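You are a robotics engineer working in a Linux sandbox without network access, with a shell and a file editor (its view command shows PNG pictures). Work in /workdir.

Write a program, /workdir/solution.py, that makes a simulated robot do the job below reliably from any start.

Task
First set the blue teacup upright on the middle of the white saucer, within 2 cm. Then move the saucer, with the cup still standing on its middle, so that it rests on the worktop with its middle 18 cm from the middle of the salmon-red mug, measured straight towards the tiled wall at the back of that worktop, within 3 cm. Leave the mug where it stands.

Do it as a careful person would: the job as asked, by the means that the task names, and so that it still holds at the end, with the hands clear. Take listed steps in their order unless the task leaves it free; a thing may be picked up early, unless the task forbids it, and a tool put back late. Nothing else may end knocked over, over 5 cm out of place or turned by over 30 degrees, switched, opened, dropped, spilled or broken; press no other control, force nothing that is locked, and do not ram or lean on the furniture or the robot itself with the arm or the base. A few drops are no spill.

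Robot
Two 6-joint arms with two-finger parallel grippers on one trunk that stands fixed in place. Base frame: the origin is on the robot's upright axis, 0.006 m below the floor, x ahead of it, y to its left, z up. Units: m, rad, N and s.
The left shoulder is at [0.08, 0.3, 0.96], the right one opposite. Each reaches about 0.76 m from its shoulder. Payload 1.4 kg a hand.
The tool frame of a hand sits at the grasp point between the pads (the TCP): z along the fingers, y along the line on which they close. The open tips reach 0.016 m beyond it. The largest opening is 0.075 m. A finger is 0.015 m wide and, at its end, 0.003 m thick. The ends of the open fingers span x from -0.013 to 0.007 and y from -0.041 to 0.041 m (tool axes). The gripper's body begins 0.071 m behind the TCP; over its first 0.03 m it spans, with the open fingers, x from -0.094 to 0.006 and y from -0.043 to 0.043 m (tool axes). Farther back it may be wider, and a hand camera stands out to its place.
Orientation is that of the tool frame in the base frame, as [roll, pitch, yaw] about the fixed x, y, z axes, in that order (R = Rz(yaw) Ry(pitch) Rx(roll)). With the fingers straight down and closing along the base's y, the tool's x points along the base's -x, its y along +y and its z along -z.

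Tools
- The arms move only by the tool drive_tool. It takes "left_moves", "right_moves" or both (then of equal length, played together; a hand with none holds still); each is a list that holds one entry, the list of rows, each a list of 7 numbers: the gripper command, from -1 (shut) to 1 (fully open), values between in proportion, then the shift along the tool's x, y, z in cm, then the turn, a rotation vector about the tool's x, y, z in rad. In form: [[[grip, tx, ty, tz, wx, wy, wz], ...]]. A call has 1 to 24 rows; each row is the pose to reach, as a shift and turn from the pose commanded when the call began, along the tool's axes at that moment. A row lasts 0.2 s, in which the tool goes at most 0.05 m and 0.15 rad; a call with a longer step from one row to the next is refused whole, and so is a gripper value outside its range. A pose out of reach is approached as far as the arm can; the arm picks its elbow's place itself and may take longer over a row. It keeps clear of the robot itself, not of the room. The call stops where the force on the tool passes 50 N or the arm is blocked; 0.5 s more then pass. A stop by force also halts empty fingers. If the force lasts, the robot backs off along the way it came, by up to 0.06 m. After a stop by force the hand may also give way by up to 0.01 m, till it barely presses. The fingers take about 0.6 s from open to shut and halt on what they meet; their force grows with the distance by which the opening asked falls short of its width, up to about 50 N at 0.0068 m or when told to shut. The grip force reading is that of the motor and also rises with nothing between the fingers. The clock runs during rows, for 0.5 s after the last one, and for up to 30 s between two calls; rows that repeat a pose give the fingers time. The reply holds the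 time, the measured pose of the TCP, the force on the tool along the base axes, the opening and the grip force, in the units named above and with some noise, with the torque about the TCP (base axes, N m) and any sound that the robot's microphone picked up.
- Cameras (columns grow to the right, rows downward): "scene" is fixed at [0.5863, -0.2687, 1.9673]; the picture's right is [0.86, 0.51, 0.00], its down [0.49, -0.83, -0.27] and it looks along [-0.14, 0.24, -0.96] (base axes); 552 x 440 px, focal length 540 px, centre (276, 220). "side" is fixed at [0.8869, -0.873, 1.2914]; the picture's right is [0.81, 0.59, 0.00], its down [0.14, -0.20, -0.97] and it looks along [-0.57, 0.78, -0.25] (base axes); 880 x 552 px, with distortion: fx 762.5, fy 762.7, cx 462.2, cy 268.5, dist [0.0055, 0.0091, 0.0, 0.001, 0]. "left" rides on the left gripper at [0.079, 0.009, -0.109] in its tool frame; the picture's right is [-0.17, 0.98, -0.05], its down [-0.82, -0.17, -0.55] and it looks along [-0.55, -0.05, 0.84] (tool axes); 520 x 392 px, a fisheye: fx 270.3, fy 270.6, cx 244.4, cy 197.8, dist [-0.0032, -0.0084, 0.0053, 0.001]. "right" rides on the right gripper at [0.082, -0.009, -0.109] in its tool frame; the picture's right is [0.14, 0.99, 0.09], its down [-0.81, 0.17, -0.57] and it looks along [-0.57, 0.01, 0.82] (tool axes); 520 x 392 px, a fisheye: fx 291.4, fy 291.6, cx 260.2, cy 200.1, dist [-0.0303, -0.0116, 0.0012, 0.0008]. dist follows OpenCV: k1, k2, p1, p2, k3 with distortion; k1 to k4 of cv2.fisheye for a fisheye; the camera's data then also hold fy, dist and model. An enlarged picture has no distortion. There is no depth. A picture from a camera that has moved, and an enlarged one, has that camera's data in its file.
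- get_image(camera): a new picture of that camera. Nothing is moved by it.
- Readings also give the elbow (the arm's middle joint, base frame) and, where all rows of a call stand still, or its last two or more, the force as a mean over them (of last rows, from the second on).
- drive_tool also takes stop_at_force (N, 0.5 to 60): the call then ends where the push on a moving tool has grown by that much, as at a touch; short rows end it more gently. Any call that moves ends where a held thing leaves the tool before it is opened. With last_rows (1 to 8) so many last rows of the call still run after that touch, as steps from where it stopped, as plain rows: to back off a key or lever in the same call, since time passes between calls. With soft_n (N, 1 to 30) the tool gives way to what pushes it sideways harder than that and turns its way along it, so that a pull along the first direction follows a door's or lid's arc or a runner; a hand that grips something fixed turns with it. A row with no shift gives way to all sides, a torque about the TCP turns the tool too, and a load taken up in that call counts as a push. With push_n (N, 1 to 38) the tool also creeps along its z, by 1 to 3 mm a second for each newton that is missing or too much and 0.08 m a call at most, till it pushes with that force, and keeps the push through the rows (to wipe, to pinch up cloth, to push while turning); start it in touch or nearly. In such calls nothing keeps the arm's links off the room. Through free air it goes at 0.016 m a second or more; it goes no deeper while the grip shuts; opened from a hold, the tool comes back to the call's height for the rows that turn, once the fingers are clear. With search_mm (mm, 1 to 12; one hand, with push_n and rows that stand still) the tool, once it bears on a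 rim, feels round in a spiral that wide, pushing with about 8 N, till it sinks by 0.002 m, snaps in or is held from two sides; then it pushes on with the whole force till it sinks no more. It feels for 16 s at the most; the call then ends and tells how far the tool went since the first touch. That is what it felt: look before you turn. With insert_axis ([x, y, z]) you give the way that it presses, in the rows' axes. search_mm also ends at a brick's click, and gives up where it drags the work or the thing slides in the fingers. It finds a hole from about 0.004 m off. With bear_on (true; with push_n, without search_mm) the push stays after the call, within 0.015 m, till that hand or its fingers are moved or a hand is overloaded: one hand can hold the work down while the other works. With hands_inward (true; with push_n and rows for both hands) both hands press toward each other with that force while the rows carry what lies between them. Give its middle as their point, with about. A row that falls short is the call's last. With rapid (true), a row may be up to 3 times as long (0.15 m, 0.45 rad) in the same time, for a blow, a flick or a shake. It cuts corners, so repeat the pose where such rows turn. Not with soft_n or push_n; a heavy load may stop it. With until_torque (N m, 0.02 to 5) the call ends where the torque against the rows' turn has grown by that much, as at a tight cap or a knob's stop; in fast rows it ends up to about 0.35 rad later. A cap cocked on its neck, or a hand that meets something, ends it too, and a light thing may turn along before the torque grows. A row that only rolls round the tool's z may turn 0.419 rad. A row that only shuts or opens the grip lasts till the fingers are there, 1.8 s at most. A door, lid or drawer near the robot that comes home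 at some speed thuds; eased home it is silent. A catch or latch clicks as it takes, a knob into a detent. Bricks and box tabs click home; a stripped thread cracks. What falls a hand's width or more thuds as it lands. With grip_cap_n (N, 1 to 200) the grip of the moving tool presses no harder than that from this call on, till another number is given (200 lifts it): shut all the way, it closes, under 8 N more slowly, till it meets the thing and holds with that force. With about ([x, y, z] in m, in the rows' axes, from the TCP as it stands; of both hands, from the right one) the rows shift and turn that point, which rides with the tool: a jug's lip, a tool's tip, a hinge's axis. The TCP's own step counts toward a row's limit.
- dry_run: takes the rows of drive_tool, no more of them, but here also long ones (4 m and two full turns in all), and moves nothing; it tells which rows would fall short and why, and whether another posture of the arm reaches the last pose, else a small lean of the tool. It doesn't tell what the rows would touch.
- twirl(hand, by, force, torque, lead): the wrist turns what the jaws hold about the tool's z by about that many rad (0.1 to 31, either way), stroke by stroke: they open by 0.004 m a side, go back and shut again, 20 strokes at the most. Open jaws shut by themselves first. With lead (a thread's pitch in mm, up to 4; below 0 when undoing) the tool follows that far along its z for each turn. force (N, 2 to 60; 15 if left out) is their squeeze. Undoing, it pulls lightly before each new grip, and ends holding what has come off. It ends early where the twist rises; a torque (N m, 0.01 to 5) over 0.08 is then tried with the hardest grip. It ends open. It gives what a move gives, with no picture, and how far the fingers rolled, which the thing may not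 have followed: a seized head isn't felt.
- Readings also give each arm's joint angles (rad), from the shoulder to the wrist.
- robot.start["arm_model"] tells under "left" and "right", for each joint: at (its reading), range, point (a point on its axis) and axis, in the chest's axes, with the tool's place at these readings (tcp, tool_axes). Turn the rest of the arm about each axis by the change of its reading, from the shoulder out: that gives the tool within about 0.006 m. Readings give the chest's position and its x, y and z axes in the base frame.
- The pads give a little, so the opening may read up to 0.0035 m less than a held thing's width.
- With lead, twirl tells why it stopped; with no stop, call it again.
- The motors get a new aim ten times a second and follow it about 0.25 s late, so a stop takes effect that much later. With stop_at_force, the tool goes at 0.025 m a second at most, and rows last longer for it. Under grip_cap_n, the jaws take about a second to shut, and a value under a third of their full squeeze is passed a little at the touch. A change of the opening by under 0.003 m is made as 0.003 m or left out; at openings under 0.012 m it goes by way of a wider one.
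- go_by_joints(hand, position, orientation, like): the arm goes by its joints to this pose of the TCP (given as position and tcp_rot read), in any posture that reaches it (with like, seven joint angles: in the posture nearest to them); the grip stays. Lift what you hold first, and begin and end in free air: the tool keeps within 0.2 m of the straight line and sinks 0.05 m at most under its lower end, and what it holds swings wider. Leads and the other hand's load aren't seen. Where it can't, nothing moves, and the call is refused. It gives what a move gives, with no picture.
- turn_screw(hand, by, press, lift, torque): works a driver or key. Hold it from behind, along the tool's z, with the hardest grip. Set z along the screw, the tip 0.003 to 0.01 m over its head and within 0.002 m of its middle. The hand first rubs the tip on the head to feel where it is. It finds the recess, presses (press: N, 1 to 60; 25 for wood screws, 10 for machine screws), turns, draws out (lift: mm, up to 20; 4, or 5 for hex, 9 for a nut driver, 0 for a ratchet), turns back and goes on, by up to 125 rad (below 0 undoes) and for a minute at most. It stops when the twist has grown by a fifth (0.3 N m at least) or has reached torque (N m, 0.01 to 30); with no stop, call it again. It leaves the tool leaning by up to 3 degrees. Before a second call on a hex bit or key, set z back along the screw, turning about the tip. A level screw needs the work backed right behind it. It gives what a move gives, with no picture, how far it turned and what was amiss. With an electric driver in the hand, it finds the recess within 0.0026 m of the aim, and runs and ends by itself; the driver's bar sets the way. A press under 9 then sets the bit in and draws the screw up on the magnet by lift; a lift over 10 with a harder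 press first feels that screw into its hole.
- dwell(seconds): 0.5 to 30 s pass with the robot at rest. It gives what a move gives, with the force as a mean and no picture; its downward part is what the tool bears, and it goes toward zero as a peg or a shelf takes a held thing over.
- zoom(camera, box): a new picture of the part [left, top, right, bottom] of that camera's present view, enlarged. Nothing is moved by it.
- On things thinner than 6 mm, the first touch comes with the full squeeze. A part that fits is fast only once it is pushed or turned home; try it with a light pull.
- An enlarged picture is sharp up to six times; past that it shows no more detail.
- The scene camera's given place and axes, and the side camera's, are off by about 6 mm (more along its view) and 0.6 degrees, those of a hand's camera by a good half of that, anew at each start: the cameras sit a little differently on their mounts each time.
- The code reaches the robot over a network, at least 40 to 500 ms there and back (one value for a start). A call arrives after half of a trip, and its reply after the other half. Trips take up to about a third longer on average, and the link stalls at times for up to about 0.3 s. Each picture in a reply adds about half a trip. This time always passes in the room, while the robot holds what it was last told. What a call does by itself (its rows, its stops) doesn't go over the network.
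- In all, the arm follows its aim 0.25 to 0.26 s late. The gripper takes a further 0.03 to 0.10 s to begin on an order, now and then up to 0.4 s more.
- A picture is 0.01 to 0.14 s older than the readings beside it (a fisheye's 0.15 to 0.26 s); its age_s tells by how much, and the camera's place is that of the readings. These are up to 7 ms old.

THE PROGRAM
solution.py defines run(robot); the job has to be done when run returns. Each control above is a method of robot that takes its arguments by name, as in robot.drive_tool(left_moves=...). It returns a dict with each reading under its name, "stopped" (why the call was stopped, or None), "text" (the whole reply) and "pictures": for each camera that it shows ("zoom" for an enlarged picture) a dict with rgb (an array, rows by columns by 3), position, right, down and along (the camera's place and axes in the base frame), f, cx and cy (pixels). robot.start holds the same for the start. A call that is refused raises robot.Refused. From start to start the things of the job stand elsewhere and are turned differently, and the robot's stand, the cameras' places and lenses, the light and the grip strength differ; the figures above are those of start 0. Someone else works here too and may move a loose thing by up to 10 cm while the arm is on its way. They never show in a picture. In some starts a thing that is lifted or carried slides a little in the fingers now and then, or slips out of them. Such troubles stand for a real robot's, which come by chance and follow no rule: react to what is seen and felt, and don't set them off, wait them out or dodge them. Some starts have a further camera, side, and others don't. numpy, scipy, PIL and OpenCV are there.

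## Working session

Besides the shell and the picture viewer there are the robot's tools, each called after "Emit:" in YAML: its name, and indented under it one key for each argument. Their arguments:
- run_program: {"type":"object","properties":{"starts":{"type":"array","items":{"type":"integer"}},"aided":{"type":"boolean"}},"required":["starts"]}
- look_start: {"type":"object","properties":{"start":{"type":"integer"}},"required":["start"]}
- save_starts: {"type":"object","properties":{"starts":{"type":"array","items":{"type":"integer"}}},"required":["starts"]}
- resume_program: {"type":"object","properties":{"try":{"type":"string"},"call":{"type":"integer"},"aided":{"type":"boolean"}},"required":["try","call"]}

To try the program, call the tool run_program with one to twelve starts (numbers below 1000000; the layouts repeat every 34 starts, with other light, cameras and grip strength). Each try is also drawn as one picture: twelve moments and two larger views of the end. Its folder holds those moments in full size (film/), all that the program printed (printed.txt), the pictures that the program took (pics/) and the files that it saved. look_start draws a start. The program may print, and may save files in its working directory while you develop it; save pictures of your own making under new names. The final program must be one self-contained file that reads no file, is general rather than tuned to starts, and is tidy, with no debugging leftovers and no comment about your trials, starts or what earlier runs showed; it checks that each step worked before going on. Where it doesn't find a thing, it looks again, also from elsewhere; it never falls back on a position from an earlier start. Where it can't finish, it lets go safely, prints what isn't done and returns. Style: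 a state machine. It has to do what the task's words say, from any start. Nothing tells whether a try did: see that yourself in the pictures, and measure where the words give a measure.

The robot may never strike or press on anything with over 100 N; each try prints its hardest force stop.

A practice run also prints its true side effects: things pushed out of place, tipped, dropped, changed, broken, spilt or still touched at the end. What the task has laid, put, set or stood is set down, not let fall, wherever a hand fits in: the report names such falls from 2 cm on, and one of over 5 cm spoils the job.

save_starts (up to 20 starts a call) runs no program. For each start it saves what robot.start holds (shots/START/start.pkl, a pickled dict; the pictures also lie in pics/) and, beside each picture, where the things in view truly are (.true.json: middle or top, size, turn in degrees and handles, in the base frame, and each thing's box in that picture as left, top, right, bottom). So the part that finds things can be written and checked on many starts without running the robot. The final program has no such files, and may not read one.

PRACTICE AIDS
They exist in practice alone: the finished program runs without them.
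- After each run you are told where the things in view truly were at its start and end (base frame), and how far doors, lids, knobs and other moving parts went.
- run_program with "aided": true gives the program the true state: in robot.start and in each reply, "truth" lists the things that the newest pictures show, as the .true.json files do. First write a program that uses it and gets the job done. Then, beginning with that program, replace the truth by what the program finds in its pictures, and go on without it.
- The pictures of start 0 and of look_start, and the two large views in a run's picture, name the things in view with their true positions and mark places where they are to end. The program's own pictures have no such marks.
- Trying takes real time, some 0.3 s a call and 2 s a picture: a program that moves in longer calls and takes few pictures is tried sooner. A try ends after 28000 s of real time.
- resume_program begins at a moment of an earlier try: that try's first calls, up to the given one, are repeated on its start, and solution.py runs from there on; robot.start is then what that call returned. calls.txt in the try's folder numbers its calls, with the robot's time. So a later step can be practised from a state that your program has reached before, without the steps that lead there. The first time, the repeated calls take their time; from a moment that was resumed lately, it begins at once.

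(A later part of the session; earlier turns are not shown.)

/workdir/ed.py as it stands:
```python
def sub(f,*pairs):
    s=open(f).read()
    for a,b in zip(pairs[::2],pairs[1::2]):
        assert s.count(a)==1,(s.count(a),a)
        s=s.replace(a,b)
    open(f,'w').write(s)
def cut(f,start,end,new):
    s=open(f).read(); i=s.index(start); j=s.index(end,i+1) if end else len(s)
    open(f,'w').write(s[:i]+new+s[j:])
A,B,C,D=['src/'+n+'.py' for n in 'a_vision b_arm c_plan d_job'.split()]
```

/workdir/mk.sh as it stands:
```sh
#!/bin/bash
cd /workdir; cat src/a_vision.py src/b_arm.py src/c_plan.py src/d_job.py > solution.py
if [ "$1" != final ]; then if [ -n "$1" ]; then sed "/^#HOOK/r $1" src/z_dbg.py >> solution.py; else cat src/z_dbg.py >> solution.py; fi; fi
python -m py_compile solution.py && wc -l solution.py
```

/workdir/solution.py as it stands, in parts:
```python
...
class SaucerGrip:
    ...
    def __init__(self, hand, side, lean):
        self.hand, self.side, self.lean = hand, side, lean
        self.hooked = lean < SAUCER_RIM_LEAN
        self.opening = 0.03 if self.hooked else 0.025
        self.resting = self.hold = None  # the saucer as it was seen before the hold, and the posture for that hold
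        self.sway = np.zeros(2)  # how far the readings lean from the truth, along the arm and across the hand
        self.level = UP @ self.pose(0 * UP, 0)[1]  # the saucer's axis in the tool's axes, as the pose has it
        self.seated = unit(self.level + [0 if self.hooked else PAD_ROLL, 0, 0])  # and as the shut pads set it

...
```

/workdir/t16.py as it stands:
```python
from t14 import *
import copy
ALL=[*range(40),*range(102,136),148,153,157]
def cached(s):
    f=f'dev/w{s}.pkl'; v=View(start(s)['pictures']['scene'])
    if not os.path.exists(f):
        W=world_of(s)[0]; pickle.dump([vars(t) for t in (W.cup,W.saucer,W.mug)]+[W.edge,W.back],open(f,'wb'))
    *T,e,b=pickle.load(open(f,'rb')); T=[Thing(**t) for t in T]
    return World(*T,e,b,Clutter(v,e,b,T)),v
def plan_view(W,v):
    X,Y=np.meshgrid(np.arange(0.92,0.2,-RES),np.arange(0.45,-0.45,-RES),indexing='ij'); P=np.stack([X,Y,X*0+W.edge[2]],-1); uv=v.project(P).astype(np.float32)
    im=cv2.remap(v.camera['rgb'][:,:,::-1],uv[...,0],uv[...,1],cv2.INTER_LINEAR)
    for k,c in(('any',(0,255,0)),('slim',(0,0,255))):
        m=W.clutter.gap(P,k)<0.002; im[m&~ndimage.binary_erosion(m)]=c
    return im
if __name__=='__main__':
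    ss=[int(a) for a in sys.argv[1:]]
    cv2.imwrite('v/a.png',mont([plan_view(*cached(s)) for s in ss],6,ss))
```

View /workdir/v/a.png

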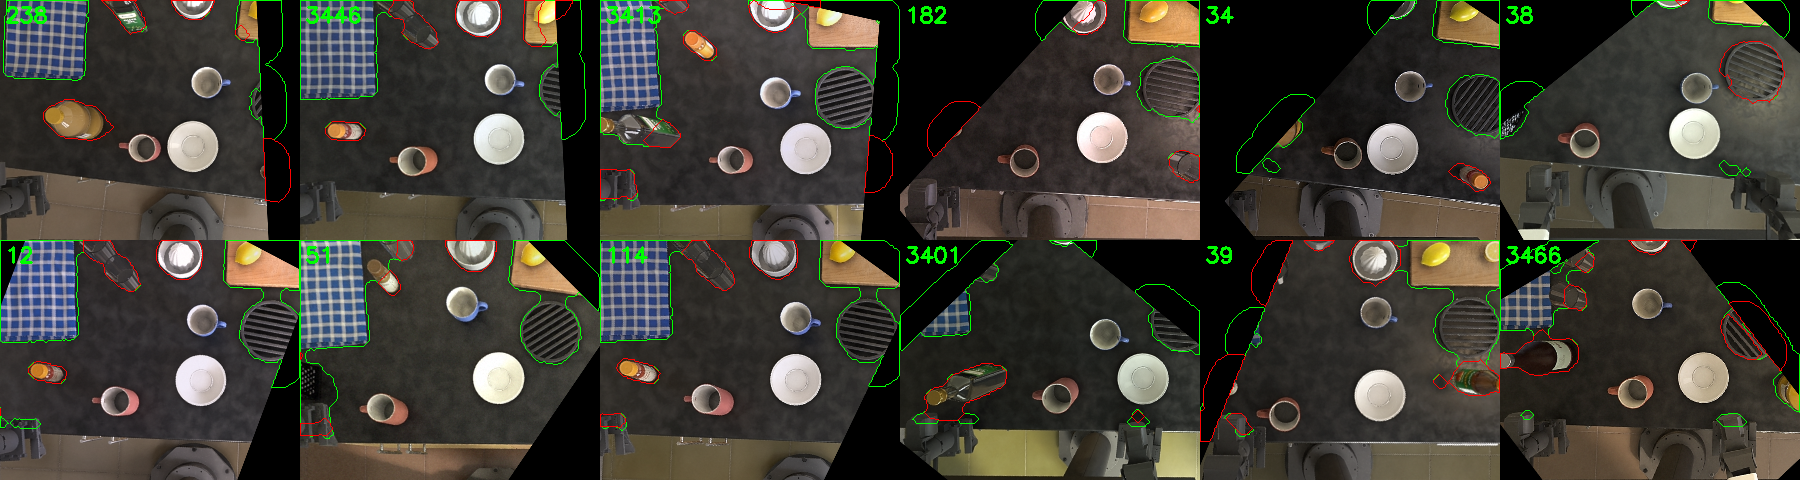

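```bash
cd /workdir && tail -22 runs/050_start3401/log.txt | grep -v search | cut -c1-140; OMP_NUM_THREADS=1 python t17.py $(cat dev/new40) 2>&1 | tail -n +2 | cut -c1-170;  OMP_NUM_THREADS=1 python t17.py 2>&1 | tail -n +2 | grep -v '^21\.\|^123\.\|^157\.' | cut -c1-170
```

```text
  84 fit cup [ 618 -128  924] ax[ 0. -0.] s1.009 m1.00
  85 go [648 -89 922] err[-1 -6 -7] b61 e1.38 L0.0 o0.0018 T[679 -36 949]y-37t2 S[677 -36 923]y153t2
  86 fit saucer [669 -56 918] ax[0. 0.] s1.000 m0.67
  86 fit cup [673 -55 924] ax[0. 0.] s1.006 m0.92
  87 go [646 -81 922] err[-1 -5 -6] b61 e1.37 L0.0 o0.0018 T[676 -28 949]y-36t3 S[674 -29 923]y154t3
  88 fit saucer [666 -48 918] ax[0. 0.] s1.000 m0.72
  88 fit cup [671 -48 924] ax[0. 0.] s1.007 m0.94
== let_go call 88 t=148.1 
  89 go [645 -81 922] err[-1  0 -1] b61 e1.37 L0.0 o0.0252 T[675 -29 948]y-35t0 S[673 -29 921]y154t0
  90 go [ 627 -102  932] err[2 1 0] b62 e1.50 L0.0 o0.0252 T[675 -29 948]y-35t0 S[673 -29 921]y154t0
== withdraw call 90 t=151.7 
  91 go [ 251 -175 1070] err[2 0 0] b30 e1.82 L0.0 o0.0252 T[675 -29 948]y-35t0 S[673 -29 921]y154t0
== survey call 92 t=157.7 
  94 fit saucer [665 -48 918] ax[-0.  0.] s1.000 m0.90
  94 fit saucer [665 -48 918] ax[-0.  0.] s1.000 m0.93
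  94 fit cup [669 -48 924] ax[0. 0.] s1.006 m0.91
  95 fit mug [472 -47 918] ax[-0.  0.] s1.042 m0.76
  95 fit mug [472 -47 918] ax[-0.  0.] s1.042 m0.76
!! Done: the cup stands on the saucer, and the saucer behind the mug.
!! END cup [2 0] t0 saucer [15  3] t=157.7
3401.0 r1 | r-1 70>70 toS:jar-6 slide:trivet-7 fromS:trivet10
3401.1 r1 | r-1 70>70 toS:jar-6 slide:trivet-7 fromS:trivet10
3401.2 r1 | r-1 70>70 toS:jar-6 slide:trivet-7 fromS:trivet10
3435.0 r1 | r1 -20>60 fromS:mug8
3435.1 r1 | r1 -20>60 fromS:mug8
3435.2 r1 | r1 -40>60 fromS:mug8
3466.0 r1 | r1W40 -20>50 
3466.1 r1 | r1W40 -20>50 carry:mug10
3466.2 r1 | r1W40 -20>50 
3486.1 l-1 | r1 -10>50 carry:mug11
120 cases; touching 3 under 12 mm 8
1.0 r1 | r-1 70>70 slide:trivet1
1.1 r1 | r-1 70>70 slide:trivet1
1.2 r1 | r-1 70>70 pinch:mug10 carry:mug7 slide:trivet1
35.0 r-1 | r-1 30>60 slide:trivet8
35.1 r-1 | l1 -30>-20 | r-1 -10>60 
35.2 r1 | r-1 50>60 slide:trivet8
134.0 r1 | r1 0>50 slide:mug9
134.1 r1 | r1 0>50 slide:mug9
134.2 r-1 | r1 0>50 toCup:mug10 slide:mug9
231 cases; touching 2 under 12 mm 17
```

```bash
cd /workdir && python - <<'E'
from ed import *
sub(C,"how far the readings lean from the truth, along","how far the readings lean from level, along")
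E
./mk.sh final; cp -r src dev/src_051; awk 'length>120{print FILENAME": "FNR}' solution.py; md5sum solution.py; sed -n '/^def sharp_lines/,/def distance/p' solution.py
```

```text
1216 solution.py
830f0bfd2b4a8e12bb4b7b1f2c2c090b  solution.py
def sharp_lines(view, pixels, top):
    """Where there is finer detail than on the bare worktop, which gives away glass and dark things."""
    light = view.layers['light']
    view.layers['detail'] = np.sqrt(ndimage.gaussian_filter((light - ndimage.gaussian_filter(light, 1.6)) ** 2, 2))
    detail = view.sample('detail', pixels)
    clear = top & (detail > max(0.045, 1.8 * np.median(detail[top])))
    faint = top & (detail > max(0.027, 2.4 * np.percentile(detail[top], 25)))
    return ndimage.binary_dilation(clear, iterations=6, mask=faint)


class Clutter:
    """Maps of the worktop: 'any' other thing, 'slim' ones (likely to stand tall), and what stays 'unseen'."""
    CELL = 0.004
    TALLEST, BROAD = 0.32, 0.082

    def __init__(self, view, edge, back, things):
        self.eye, self.edge, self.back = view.eye, edge, back
        cells = grid(np.array([0.6, 0, edge[2]]), (0.4, 0.6, 0), self.CELL).reshape(201, 301, 3)
        self.corner = cells[0, 0]
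        pixels = view.project(cells)
        shown = view.shows(pixels)
        top = shown & ((cells - edge) @ back > 0.012)
        apart = np.ones_like(top)
        for thing in things:
            for centre in np.linspace(2 * thing.foot - thing.mouth, thing.mouth, 7):  # with its mirror image
                apart &= length(cells - self.shadow(centre)) > max(RIM[thing.kind][0] + 0.014, 0.062)
                if thing.kind in HANDLE:
                    apart &= length(cells - self.shadow(centre + 0.055 * thing.handle)) > 0.04
        lines, odd = sharp_lines(view, pixels, top) & apart, solid(off_colour(view, pixels, top)) & apart
        lined = self.distance(ndimage.binary_fill_holes(self.distance(lines) < 0.013)) < -0.023
        taken = ndimage.binary_opening(odd | lined, iterations=3)
        slivers = odd & lines & (self.distance(taken) > 0.03)  # of things that the picture's border cuts off
        self.gaps = {'unseen': self.distance(~shown), 'not bare': self.distance(taken | ~top | ~apart)}
        broad = self.distance(self.gaps['not bare'] < -self.BROAD) < self.BROAD + 0.01
        slim = ndimage.binary_opening(taken & ~broad, iterations=4)
        for kind, mask in (('any', taken), ('slim', slim)):
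            cut_off = ~shown & (self.distance((mask | slivers) & (self.gaps['unseen'] < 0.015)) < 0.08)
            self.gaps[kind] = np.maximum(self.distance(mask | cut_off), -0.02)

    def distance(self, mask):
```

Emit:
run_program:
  starts: [250,251,252,253,254,255,256,257,258,259,260,261]

```text
start 250: the program ran to its end; ended at 135 s after 69 calls; force stops 0; side effects: none; picture: runs/051_start250/film.png
truly, at the start (base frame, m): teacup middle [0.674, -0.165, 0.931], turned -99.0 degrees; saucer middle [0.507, -0.144, 0.91], turned 19.0 degrees; deep worktop top [0.867, -0.118, 0.9], turned -93.0 degrees; lid middle [0.527, 0.294, 0.995], turned -41.0 degrees; tumbler middle [0.433, -0.379, 0.946], turned -77.0 degrees; spice jar middle [0.527, 0.294, 0.95], turned -41.0 degrees; mug middle [0.444, 0.101, 0.948], turned 87.0 degrees; top drawer unit drawer middle [0.534, -0.435, 0.769], slid to 0.0 (shut 0.0, open 0.475); teaspoon middle [0.634, -0.493, 0.907], turned -18.0 degrees
truly, at the end (base frame, m): teacup middle [0.636, 0.066, 0.937], turned -24.0 degrees; saucer middle [0.628, 0.072, 0.91], turned 48.0 degrees; deep worktop top [0.867, -0.118, 0.9], turned -93.0 degrees; tumbler middle [0.433, -0.379, 0.946], turned -77.0 degrees; lid middle [0.527, 0.294, 0.995], turned -41.0 degrees; spice jar middle [0.527, 0.294, 0.95], turned -41.0 degrees; mug middle [0.444, 0.101, 0.948], turned 87.0 degrees; top drawer unit drawer middle [0.534, -0.435, 0.769], slid to 0.0 (shut 0.0, open 0.475); trivet middle [0.655, -0.353, 0.909], turned -101.0 degrees
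truly, parts that move: top drawer unit drawer slides from 0 (shut) to 475 (open) mm: 0 at the start, 0 to 0 on the way, 0 at the end; second drawer unit drawer slides from 0 (shut) to 475 (open) mm: 0 at the start, 0 to 0 on the way, 0 at the end
pinch_cup: the cup has been moved
Done: the cup stands on the saucer, and the saucer behind the mug.

start 251: the program ran to its end; ended at 198 s after 113 calls; force stops 0; side effects: none; picture: runs/051_start251/film.png
truly, at the start (base frame, m): teacup middle [0.622, -0.109, 0.945], turned -88.0 degrees; saucer middle [0.466, -0.176, 0.924], turned -121.0 degrees; deep worktop top [0.836, -0.082, 0.914], turned -90.0 degrees; box grater middle [0.407, -0.413, 1.032], turned 110.0 degrees; olive oil bottle middle [0.507, 0.235, 1.058], turned 41.0 degrees; lid middle [0.507, 0.235, 1.195], turned 41.0 degrees; mug middle [0.433, 0.037, 0.959], turned 90.0 degrees; teaspoon middle [0.562, -0.508, 0.921], turned 52.0 degrees; juice glass middle [0.583, -0.587, 0.955], turned -122.0 degrees; top drawer unit drawer middle [0.515, -0.412, 0.783], slid to 0.0 (shut 0.0, open 0.475); trivet middle [0.616, -0.293, 0.923], turned -76.0 degrees
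truly, at the end (base frame, m): teacup middle [0.619, 0.033, 0.951], turned 48.0 degrees; saucer middle [0.612, 0.024, 0.924], turned -82.0 degrees; deep worktop top [0.836, -0.082, 0.914], turned -90.0 degrees; box grater middle [0.407, -0.413, 1.032], turned 110.0 degrees; olive oil bottle middle [0.507, 0.235, 1.058], turned 41.0 degrees; lid middle [0.507, 0.235, 1.195], turned 41.0 degrees; mug middle [0.433, 0.037, 0.959], turned 90.0 degrees; top drawer unit drawer middle [0.515, -0.412, 0.783], slid to 0.0 (shut 0.0, open 0.475); trivet middle [0.616, -0.293, 0.923], turned -76.0 degrees; teaspoon middle [0.562, -0.508, 0.921], turned 52.0 degrees
truly, parts that move: top drawer unit drawer slides from 0 (shut) to 475 (open) mm: 0 at the start, 0 to 0 on the way, 0 at the end; second drawer unit drawer slides from 0 (shut) to 475 (open) mm: 0 at the start, 0 to 0 on the way, 0 at the end
pinch_cup: the cup has been moved
carry_cup: stopped in row 13 (right hand): the held thing left the tool; the commanded pose is now the measured one
pinch_cup: the fingers have missed the cup
Done: the cup stands on the saucer, and the saucer behind the mug.

start 252: the program ran to its end; ended at 149 s after 81 calls; force stops 0; side effects: none; picture: runs/051_start252/film.png
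truly, at the start (base frame, m): teacup middle [0.741, -0.053, 0.948], turned -100.0 degrees; saucer middle [0.494, -0.103, 0.927], turned 53.0 degrees; deep worktop top [0.895, -0.044, 0.917], turned -85.0 degrees; top drawer unit drawer middle [0.604, -0.4, 0.786], slid to 0.0 (shut 0.0, open 0.475); mug middle [0.441, 0.18, 0.965], turned 95.0 degrees; trivet middle [0.69, -0.36, 0.926], turned -32.0 degrees; second drawer unit drawer middle [0.604, -0.4, 0.642], slid to 0.0 (shut 0.0, open 0.475)
truly, at the end (base frame, m): teacup middle [0.641, 0.172, 0.954], turned -41.0 degrees; saucer middle [0.625, 0.176, 0.927], turned 84.0 degrees; deep worktop top [0.895, -0.044, 0.917], turned -85.0 degrees; mug middle [0.441, 0.18, 0.965], turned 95.0 degrees
truly, parts that move: top drawer unit drawer slides from 0 (shut) to 475 (open) mm: 0 at the start, 0 to 0 on the way, 0 at the end; second drawer unit drawer slides from 0 (shut) to 475 (open) mm: 0 at the start, 0 to 0 on the way, 0 at the end; right crockery cupboard door turns from 0 (shut) to 108 (open) degrees: 0 at the start, 0 to 0 on the way, 0 at the end
carry_cup: stopped in row 4 (right hand): the held thing left the tool; the commanded pose is now the measured one
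Done: the cup stands on the saucer, and the saucer behind the mug.

start 253: the program ran to its end; ended at 138 s after 74 calls; force stops 0; side effects: none; picture: runs/051_start253/film.png
truly, at the start (base frame, m): teacup middle [0.664, -0.077, 0.938], turned -101.0 degrees; saucer middle [0.501, -0.269, 0.917], turned -158.0 degrees; deep worktop top [0.89, -0.12, 0.907], turned -94.0 degrees; kitchen roll middle [0.454, -0.528, 1.026], turned 179.0 degrees; box grater middle [0.555, 0.27, 1.025], turned 139.0 degrees; mug middle [0.459, 0.055, 0.951], turned 86.0 degrees; top drawer unit drawer middle [0.548, -0.427, 0.776], slid to 0.0 (shut 0.0, open 0.475); teaspoon middle [0.61, -0.51, 0.914], turned 46.0 degrees
truly, at the end (base frame, m): teacup middle [0.644, 0.016, 0.944], turned -50.0 degrees; saucer middle [0.634, 0.026, 0.917], turned -109.0 degrees; deep worktop top [0.89, -0.12, 0.907], turned -94.0 degrees; kitchen roll middle [0.454, -0.528, 1.026], turned 179.0 degrees; box grater middle [0.555, 0.27, 1.025], turned 139.0 degrees; mug middle [0.459, 0.055, 0.951], turned 86.0 degrees; top drawer unit drawer middle [0.548, -0.427, 0.776], slid to 0.0 (shut 0.0, open 0.475)
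truly, parts that move: top drawer unit drawer slides from 0 (shut) to 475 (open) mm: 0 at the start, 0 to 0 on the way, 0 at the end; second drawer unit drawer slides from 0 (shut) to 475 (open) mm: 0 at the start, 0 to 0 on the way, 0 at the end
pinch_cup: the cup is not where it was
Done: the cup stands on the saucer, and the saucer behind the mug.

start 254: the program ran to its end; ended at 123 s after 61 calls; force stops 0; side effects: none; picture: runs/051_start254/film.png
truly, at the start (base frame, m): teacup middle [0.646, -0.017, 0.949], turned -94.0 degrees; saucer middle [0.486, -0.068, 0.928], turned -100.0 degrees; deep worktop top [0.876, -0.038, 0.918], turned -85.0 degrees; bag of flour middle [0.473, 0.346, 1.012], turned 41.0 degrees; top drawer unit drawer middle [0.588, -0.396, 0.787], slid to 0.0 (shut 0.0, open 0.475); mug middle [0.415, 0.17, 0.965], turned 95.0 degrees; second drawer unit drawer middle [0.588, -0.396, 0.643], slid to 0.0 (shut 0.0, open 0.475); trivet middle [0.685, -0.339, 0.927], turned -48.0 degrees
truly, at the end (base frame, m): teacup middle [0.611, 0.159, 0.955], turned -29.0 degrees; saucer middle [0.599, 0.167, 0.928], turned -71.0 degrees; deep worktop top [0.876, -0.038, 0.918], turned -85.0 degrees; mug middle [0.415, 0.17, 0.965], turned 95.0 degrees; bag of flour middle [0.473, 0.346, 1.012], turned 41.0 degrees; top drawer unit drawer middle [0.588, -0.396, 0.787], slid to 0.0 (shut 0.0, open 0.475)
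truly, parts that move: top drawer unit drawer slides from 0 (shut) to 475 (open) mm: 0 at the start, 0 to 0 on the way, 0 at the end; second drawer unit drawer slides from 0 (shut) to 475 (open) mm: 0 at the start, 0 to 0 on the way, 0 at the end; right crockery cupboard door turns from 0 (shut) to 108 (open) degrees: 0 at the start, 0 to 0 on the way, 0 at the end
Done: the cup stands on the saucer, and the saucer behind the mug.

start 255: the program ran to its end; ended at 116 s after 60 calls; force stops 0; side effects: none; picture: runs/051_start255/film.png
truly, at the start (base frame, m): teacup middle [0.705, -0.069, 0.942], turned -90.0 degrees; saucer middle [0.504, -0.153, 0.921], turned -168.0 degrees; deep worktop top [0.852, -0.104, 0.911], turned -90.0 degrees; mug middle [0.406, 0.171, 0.957], turned 90.0 degrees; tumbler middle [0.386, -0.387, 0.957], turned 58.0 degrees; box grater middle [0.492, 0.414, 1.029], turned 178.0 degrees; top drawer unit drawer middle [0.532, -0.434, 0.78], slid to 0.0 (shut 0.0, open 0.475); juice glass middle [0.603, -0.657, 0.952], turned -149.0 degrees; teaspoon middle [0.646, -0.512, 0.918], turned -47.0 degrees; trivet middle [0.641, -0.305, 0.92], turned -58.0 degrees
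truly, at the end (base frame, m): teacup middle [0.596, 0.152, 0.948], turned -15.0 degrees; saucer middle [0.583, 0.153, 0.921], turned -109.0 degrees; deep worktop top [0.852, -0.104, 0.911], turned -90.0 degrees; tumbler middle [0.386, -0.387, 0.957], turned 58.0 degrees; mug middle [0.406, 0.171, 0.957], turned 90.0 degrees; box grater middle [0.492, 0.414, 1.029], turned 178.0 degrees; top drawer unit drawer middle [0.532, -0.434, 0.78], slid to 0.0 (shut 0.0, open 0.475); trivet middle [0.641, -0.305, 0.92], turned -58.0 degrees
truly, parts that move: top drawer unit drawer slides from 0 (shut) to 475 (open) mm: 0 at the start, 0 to 0 on the way, 0 at the end; second drawer unit drawer slides from 0 (shut) to 475 (open) mm: 0 at the start, 0 to 0 on the way, 0 at the end; right crockery cupboard door turns from 0 (shut) to 108 (open) degrees: 0 at the start, 0 to 0 on the way, 0 at the end
Done: the cup stands on the saucer, and the saucer behind the mug.

start 256: the program ran to its end; ended at 91 s after 56 calls; force stops 0; side effects: none; picture: runs/051_start256/film.png
truly, at the start (base frame, m): teacup middle [0.675, -0.008, 0.936], turned -96.0 degrees; saucer middle [0.477, -0.091, 0.915], turned -30.0 degrees; deep worktop top [0.867, -0.065, 0.905], turned -96.0 degrees; box grater middle [0.531, 0.327, 1.023], turned 144.0 degrees; squash bottle middle [0.466, -0.349, 1.019], turned -30.0 degrees; squash bottle cap middle [0.466, -0.349, 1.129], turned -30.0 degrees; mug middle [0.445, 0.089, 0.955], turned 84.0 degrees; juice glass middle [0.564, -0.578, 0.947], turned -151.0 degrees; top drawer unit drawer middle [0.515, -0.361, 0.774], slid to 0.0 (shut 0.0, open 0.475); teaspoon middle [0.647, -0.469, 0.912], turned -51.0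 degrees
truly, at the end (base frame, m): teacup middle [0.636, 0.048, 0.943], turned -36.0 degrees; saucer middle [0.626, 0.051, 0.915], turned 0.0 degrees; deep worktop top [0.867, -0.065, 0.905], turned -96.0 degrees; squash bottle middle [0.466, -0.349, 1.019], turned -30.0 degrees; squash bottle cap middle [0.466, -0.349, 1.129], turned -30.0 degrees; box grater middle [0.531, 0.327, 1.023], turned 144.0 degrees; mug middle [0.445, 0.089, 0.955], turned 84.0 degrees; top drawer unit drawer middle [0.515, -0.361, 0.774], slid to 0.0 (shut 0.0, open 0.475); trivet middle [0.633, -0.28, 0.914], turned -95.0 degrees; juice glass middle [0.564, -0.578, 0.947], turned -151.0 degrees
truly, parts that move: top drawer unit drawer slides from 0 (shut) to 475 (open) mm: 0 at the start, 0 to 0 on the way, 0 at the end; second drawer unit drawer slides from 0 (shut) to 475 (open) mm: 0 at the start, 0 to 0 on the way, 0 at the end
Done: the cup stands on the saucer, and the saucer behind the mug.

start 257: the program ran to its end; ended at 139 s after 70 calls; force stops 0; side effects: none; picture: runs/051_start257/film.png
truly, at the start (base frame, m): teacup middle [0.755, -0.135, 0.947], turned -91.0 degrees; saucer middle [0.522, -0.036, 0.926], turned -74.0 degrees; deep worktop top [0.914, -0.064, 0.916], turned -87.0 degrees; mug middle [0.469, 0.153, 0.963], turned 93.0 degrees; spice jar middle [0.519, -0.238, 0.966], turned 111.0 degrees; lid middle [0.519, -0.238, 1.011], turned 111.0 degrees; potato masher middle [0.532, 0.321, 1.033], turned 179.0 degrees; top drawer unit drawer middle [0.611, -0.41, 0.785], slid to 0.0 (shut 0.0, open 0.475); left crockery cupboard door middle [0.377, 0.377, 0.517], turned to 0.0 degrees (shut 0.0, open 108.0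); second drawer unit drawer middle [0.611, -0.41, 0.642], slid to 0.0 (shut 0.0, open 0.475); trivet middle [0.729, -0.312, 0.925], turned -67.0 degrees; right crockery cupboard door middle [0.392, 0.048, 0.517], turned to 0.0 degrees (shut 0.0, open 108.0); teaspoon middle [0.682, -0.501, 0.923], turned 1.0 degrees
truly, at the end (base frame, m): teacup middle [0.661, 0.156, 0.954], turned -4.0 degrees; saucer middle [0.647, 0.148, 0.926], turned -24.0 degrees; deep worktop top [0.914, -0.064, 0.916], turned -87.0 degrees; lid middle [0.519, -0.238, 1.011], turned 111.0 degrees; mug middle [0.469, 0.153, 0.963], turned 93.0 degrees; spice jar middle [0.519, -0.238, 0.966], turned 111.0 degrees; potato masher middle [0.532, 0.321, 1.033], turned 179.0 degrees
truly, parts that move: top drawer unit drawer slides from 0 (shut) to 475 (open) mm: 0 at the start, 0 to 0 on the way, 0 at the end; left crockery cupboard door turns from 0 (shut) to 108 (open) degrees: 0 at the start, 0 to 0 on the way, 0 at the end; second drawer unit drawer slides from 0 (shut) to 475 (open) mm: 0 at the start, 0 to 0 on the way, 0 at the end; right crockery cupboard door turns from 0 (shut) to 108 (open) degrees: 0 at the start, 0 to 0 on the way, 0 at the end
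pinch_cup: the cup has been moved
Done: the cup stands on the saucer, and the saucer behind the mug.

start 258: the program ran to its end; ended at 109 s after 61 calls; force stops 0; side effects: none; picture: runs/051_start258/film.png
truly, at the start (base frame, m): teacup middle [0.707, 0.023, 0.948], turned -88.0 degrees; saucer middle [0.497, -0.081, 0.927], turned 61.0 degrees; deep worktop top [0.882, 0.031, 0.917], turned -96.0 degrees; condiment bottle middle [0.497, 0.353, 1.034], turned -87.0 degrees; lid middle [0.497, 0.353, 1.145], turned -87.0 degrees; mug middle [0.497, 0.198, 0.962], turned 84.0 degrees; oven temperature dial middle [0.493, -0.726, 0.82], turned to 0.0 degrees (shut 0.0, open 270.0); juice glass middle [0.647, -0.419, 0.958], turned -109.0 degrees; top drawer unit drawer middle [0.53, -0.264, 0.786], slid to 0.0 (shut 0.0, open 0.475)
truly, at the end (base frame, m): teacup middle [0.677, 0.149, 0.954], turned -72.0 degrees; saucer middle [0.676, 0.162, 0.927], turned 92.0 degrees; deep worktop top [0.882, 0.031, 0.917], turned -96.0 degrees; condiment bottle middle [0.497, 0.353, 1.034], turned -87.0 degrees; lid middle [0.497, 0.353, 1.145], turned -87.0 degrees; mug middle [0.497, 0.198, 0.962], turned 84.0 degrees; top drawer unit drawer middle [0.53, -0.264, 0.786], slid to 0.0 (shut 0.0, open 0.475); juice glass middle [0.647, -0.419, 0.958], turned -109.0 degrees
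truly, parts that move: oven temperature dial turns from 0 (shut) to 270 (open) degrees: 0 at the start, 0 to 0 on the way, 0 at the end; top drawer unit drawer slides from 0 (shut) to 475 (open) mm: 0 at the start, 0 to 0 on the way, 0 at the end; second drawer unit drawer slides from 0 (shut) to 475 (open) mm: 0 at the start, 0 to 0 on the way, 0 at the end
Done: the cup stands on the saucer, and the saucer behind the mug.

start 259: the program ran to its end; ended at 255 s after 126 calls; force stops 0; side effects: none; picture: runs/051_start259/film.png
truly, at the start (base frame, m): teacup middle [0.671, -0.026, 0.934], turned -102.0 degrees; saucer middle [0.515, -0.142, 0.913], turned 89.0 degrees; deep worktop top [0.874, -0.013, 0.903], turned -84.0 degrees; kitchen roll middle [0.442, 0.409, 1.021], turned 173.0 degrees; bag of flour middle [0.502, -0.457, 0.997], turned 164.0 degrees; top drawer unit drawer middle [0.591, -0.376, 0.772], slid to 0.0 (shut 0.0, open 0.475); mug middle [0.437, 0.203, 0.952], turned 96.0 degrees; second drawer unit drawer middle [0.591, -0.376, 0.628], slid to 0.0 (shut 0.0, open 0.475); trivet middle [0.691, -0.234, 0.912], turned -74.0 degrees; teaspoon middle [0.698, -0.433, 0.91], turned 17.0 degrees; condiment bottle middle [0.551, 0.048, 1.02], turned 19.0 degrees
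truly, at the end (base frame, m): teacup middle [0.631, 0.19, 0.94], turned -36.0 degrees; saucer middle [0.618, 0.199, 0.913], turned -175.0 degrees; deep worktop top [0.874, -0.013, 0.903], turned -84.0 degrees; kitchen roll middle [0.437, 0.41, 1.021], turned 168.0 degrees; mug middle [0.437, 0.203, 0.952], turned 96.0 degrees; bag of flour middle [0.502, -0.457, 0.997], turned 164.0 degrees; condiment bottle middle [0.551, 0.048, 1.02], turned 19.0 degrees; lid middle [0.551, 0.048, 1.131], turned 19.0 degrees
truly, parts that move: top drawer unit drawer slides from 0 (shut) to 475 (open) mm: 0 at the start, 0 to 0 on the way, 0 at the end; second drawer unit drawer slides from 0 (shut) to 475 (open) mm: 0 at the start, 0 to 0 on the way, 0 at the end
Done: the cup stands on the saucer, and the saucer behind the mug.

start 260: the program ran to its end; ended at 140 s after 83 calls; force stops 0; side effects: none; picture: runs/051_start260/film.png
truly, at the start (base frame, m): teacup middle [0.698, -0.133, 0.937], turned -86.0 degrees; saucer middle [0.477, -0.154, 0.916], turned 158.0 degrees; deep worktop top [0.866, -0.157, 0.906], turned -94.0 degrees; squash bottle middle [0.438, -0.361, 1.02], turned -38.0 degrees; squash bottle cap middle [0.438, -0.361, 1.129], turned -38.0 degrees; mug middle [0.432, 0.057, 0.951], turned 86.0 degrees; top drawer unit drawer middle [0.526, -0.466, 0.775], slid to 0.0 (shut 0.0, open 0.475); trivet middle [0.633, -0.376, 0.915], turned -76.0 degrees
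truly, at the end (base frame, m): teacup middle [0.613, 0.008, 0.943], turned -39.0 degrees; saucer middle [0.605, 0.015, 0.916], turned 176.0 degrees; deep worktop top [0.866, -0.157, 0.906], turned -94.0 degrees; squash bottle middle [0.438, -0.361, 1.02], turned -38.0 degrees; squash bottle cap middle [0.438, -0.361, 1.129], turned -38.0 degrees; mug middle [0.432, 0.057, 0.951], turned 86.0 degrees; trivet middle [0.633, -0.376, 0.915], turned -76.0 degrees; top drawer unit drawer middle [0.526, -0.466, 0.775], slid to 0.0 (shut 0.0, open 0.475)
truly, parts that move: top drawer unit drawer slides from 0 (shut) to 475 (open) mm: 0 at the start, 0 to 0 on the way, 0 at the end; second drawer unit drawer slides from 0 (shut) to 475 (open) mm: 0 at the start, 0 to 0 on the way, 0 at the end; right crockery cupboard door turns from 0 (shut) to 108 (open) degrees: 0 at the start, 0 to 0 on the way, 0 at the end
pinch_cup: the cup has been moved
Done: the cup stands on the saucer, and the saucer behind the mug.

start 261: the program ran to its end; ended at 389 s after 198 calls; force stops 0; side effects: none; picture: runs/051_start261/film.png
truly, at the start (base frame, m): teacup middle [0.728, -0.051, 0.94], turned -82.0 degrees; saucer middle [0.56, 0.049, 0.919], turned 169.0 degrees; deep worktop top [0.865, 0.041, 0.91], turned -83.0 degrees; top drawer unit drawer middle [0.589, -0.326, 0.778], slid to 0.0 (shut 0.0, open 0.475); mug middle [0.446, 0.243, 0.958], turned 97.0 degrees; trivet middle [0.659, -0.268, 0.918], turned -74.0 degrees; second drawer unit drawer middle [0.589, -0.326, 0.635], slid to 0.0 (shut 0.0, open 0.475)
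truly, at the end (base frame, m): teacup middle [0.617, 0.243, 0.947], turned -152.0 degrees; saucer middle [0.628, 0.247, 0.919], turned 137.0 degrees; deep worktop top [0.865, 0.041, 0.91], turned -83.0 degrees; mug middle [0.446, 0.243, 0.958], turned 97.0 degrees; top drawer unit drawer middle [0.589, -0.326, 0.778], slid to 0.0 (shut 0.0, open 0.475); trivet middle [0.659, -0.268, 0.918], turned -74.0 degrees
truly, parts that move: top drawer unit drawer slides from 0 (shut) to 475 (open) mm: 0 at the start, 0 to 0 on the way, 0 at the end; second drawer unit drawer slides from 0 (shut) to 475 (open) mm: 0 at the start, 0 to 0 on the way, 0 at the end; right crockery cupboard door turns from 0 (shut) to 108 (open) degrees: 0 at the start, 0 to 0 on the way, 0 at the end
Done: the cup stands on the saucer, and the saucer behind the mug.
```

```bash
cd /workdir && md5sum solution.py && wc -l solution.py && printf '250 636 66 -24 628 72 444 101 87\n251 619 33 48 612 24 433 37 90\n252 641 172 -41 625 176 441 180 95\n253 644 16 -50 634 26 459 55 86\n254 611 159 -29 599 167 415 170 95\n255 596 152 -15 583 153 406 171 90\n256 636 48 -36 626 51 445 89 84\n257 661 156 -4 647 148 469 153 93\n258 677 149 -72 676 162 497 198 84\n259 631 190 -36 618 199 437 203 96\n260 613 8 -39 605 15 432 57 86\n261 617 243 -152 628 247 446 243 97\n' | python chk.py; cat chk.py; ls runs/051_start261; cat runs/051_start261/printed.txt; cat runs/051_start261/calls.txt | cut -c1-110
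```

```text
830f0bfd2b4a8e12bb4b7b1f2c2c090b  solution.py
1216 solution.py
250 cup 4 (box 10) saucer 5 (box 20)
251 cup 2 (box 11) saucer 7 (box 13)
252 cup 8 (box 16) saucer 3 (box 20)
253 cup 2 (box 14) saucer 5 (box 17)
254 cup 2 (box 14) saucer 3 (box 19)
255 cup 2 (box 13) saucer 4 (box 18)
256 cup 5 (box 10) saucer 4 (box 19)
257 cup 9 (box 16) saucer 6 (box 15)
258 cup 3 (box 13) saucer 3 (box 17)
259 cup 3 (box 16) saucer 3 (box 23)
260 cup 2 (box 11) saucer 11 (box 30)
261 cup 2 (box 12) saucer 2 (box 18)
import sys,numpy as np
# lines: start cupx cupy cupyaw saucerx saucery mugx mugy mugyaw (mm, degrees; from "truly, at the end")
h=lambda d:np.array([np.cos(np.radians(d)),np.sin(np.radians(d))]); n=np.linalg.norm
for l in sys.stdin:
    s,cx,cy,ca,sx,sy,mx,my,ma=map(int,l.split()); S=np.array([sx,sy]); C=np.array([cx,cy]); M=np.array([mx,my])
    print(s,f'cup {n(C-13*h(ca)-S):.0f} (box {n(C-S):.0f}) saucer {n(M-20*h(ma)+180*h(ma-90)-S):.0f} (box {n(M+180*h(ma-90)-S):.0f})')
calls.txt
film
film.png
pics
printed.txt
solution.py
Done: the cup stands on the saucer, and the saucer behind the mug.
1 2.1 s drive_tool
2 3.5 s go_by_joints
3 4.9 s go_by_joints
4 5.2 s get_image
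5 6.4 s zoom
6 7.1 s zoom
7 7.8 s zoom
8 15.0 s drive_tool
9 16.6 s drive_tool
10 16.9 s get_image
11 18.8 s drive_tool
12 19.1 s get_image
13 20.6 s drive_tool
14 22.8 s drive_tool
15 27.0 s drive_tool
16 28.0 s drive_tool
17 29.5 s drive_tool
18 31.6 s drive_tool
19 33.6 s drive_tool
20 33.9 s get_image
21 37.8 s drive_tool
22 38.0 s get_image
23 41.8 s drive_tool
24 42.0 s get_image
25 44.3 s drive_tool
26 45.9 s drive_tool
27 47.9 s drive_tool
28 49.9 s drive_tool
29 52.0 s drive_tool
30 54.2 s drive_tool
31 57.8 s drive_tool
32 59.4 s go_by_joints
33 59.7 s get_image
34 60.4 s zoom
35 61.0 s zoom
36 67.9 s drive_tool
37 68.9 s drive_tool
38 69.1 s get_image
39 71.7 s drive_tool
40 72.0 s get_image
41 74.2 s drive_tool
42 75.8 s drive_tool
43 77.3 s drive_tool
44 78.9 s drive_tool
45 79.2 s zoom
46 85.0 s drive_tool
47 85.2 s zoom
48 91.1 s drive_tool
49 91.3 s zoom
50 97.2 s drive_tool
51 97.4 s zoom
52 103.3 s drive_tool
53 103.5 s zoom
54 109.4 s drive_tool
55 109.6 s zoom
56 111.5 s drive_tool
57 113.7 s drive_tool
58 117.3 s drive_tool
59 118.5 s go_by_joints
60 118.8 s get_image
61 119.4 s zoom
62 120.1 s zoom
63 127.0 s drive_tool
64 128.0 s drive_tool
65 128.3 s get_image
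66 130.7 s drive_tool
67 132.0 s drive_tool
68 132.3 s get_image
69 134.4 s drive_tool
70 136.2 s drive_tool
71 137.8 s drive_tool
72 139.5 s drive_tool
73 139.8 s zoom
74 145.5 s drive_tool
75 145.8 s zoom
76 151.6 s drive_tool
77 151.9 s zoom
78 157.8 s drive_tool
79 158.0 s zoom
80 163.9 s drive_tool
81 164.1 s zoom
82 170.0 s drive_tool
83 170.2 s zoom
84 172.1 s drive_tool
85 174.3 s drive_tool
86 177.9 s drive_tool
87 179.1 s go_by_joints
88 179.4 s get_image
89 180.0 s zoom
90 180.8 s zoom
91 187.2 s drive_tool
92 188.7 s drive_tool
93 189.0 s get_image
94 190.9 s drive_tool
95 191.2 s get_image
96 192.7 s drive_tool
97 194.9 s drive_tool
98 198.2 s drive_tool
99 199.7 s drive_tool
100 201.1 s drive_tool
101 203.1 s drive_tool
102 204.7 s drive_tool
103 204.9 s get_image
104 207.5 s drive_tool
105 207.7 s get_image
106 209.7 s drive_tool
107 209.9 s get_image
108 212.1 s drive_tool
109 213.9 s drive_tool
110 215.4 s drive_tool
111 217.6 s drive_tool
112 219.6 s drive_tool
113 221.3 s drive_tool
114 223.5 s drive_tool
115 226.9 s drive_tool
116 228.4 s go_by_joints
117 228.6 s get_image
118 229.3 s zoom
119 230.0 s zoom
120 237.1 s drive_tool
121 237.4 s get_image
122 239.8 s drive_tool
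123 241.2 s drive_tool
124 241.4 s get_image
125 243.7 s drive_tool
126 245.6 s drive_tool
127 246.9 s drive_tool
128 248.7 s drive_tool
129 249.0 s zoom
130 254.7 s drive_tool
131 255.0 s zoom
132 260.8 s drive_tool
133 261.1 s zoom
134 266.9 s drive_tool
135 267.2 s zoom
136 273.1 s drive_tool
137 273.3 s zoom
138 279.2 s drive_tool
139 279.4 s zoom
140 281.3 s drive_tool
141 283.4 s drive_tool
142 287.2 s drive_tool
143 288.5 s go_by_joints
144 288.7 s get_image
145 289.3 s zoom
146 290.0 s zoom
147 296.7 s drive_tool
148 298.2 s drive_tool
149 298.5 s get_image
150 300.5 s drive_tool
151 300.7 s get_image
152 302.2 s drive_tool
153 304.4 s drive_tool
154 307.7 s drive_tool
155 309.2 s drive_tool
156 310.6 s drive_tool
157 312.6 s drive_tool
158 314.2 s drive_tool
159 314.4 s get_image
160 317.2 s drive_tool
161 317.4 s get_image
162 319.6 s drive_tool
163 319.9 s get_image
164 321.6 s drive_tool
165 323.2 s drive_tool
166 325.1 s drive_tool
167 327.1 s drive_tool
168 328.9 s drive_tool
169 331.2 s drive_tool
170 334.6 s drive_tool
171 336.2 s go_by_joints
172 336.5 s get_image
173 337.1 s zoom
174 337.8 s zoom
175 344.7 s drive_tool
176 348.1 s drive_tool
177 348.3 s get_image
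178 351.3 s drive_tool
179 351.6 s get_image
180 353.9 s drive_tool
181 355.6 s drive_tool
182 356.8 s drive_tool
183 357.0 s get_image
184 358.9 s drive_tool
185 359.1 s zoom
186 364.9 s drive_tool
187 365.1 s zoom
188 370.9 s drive_tool
189 371.2 s zoom
190 376.9 s drive_tool
191 377.2 s zoom
192 378.9 s drive_tool
193 380.9 s drive_tool
194 385.9 s drive_tool
195 387.5 s go_by_joints
196 387.7 s get_image
197 388.4 s zoom
198 389.1 s zoom
```

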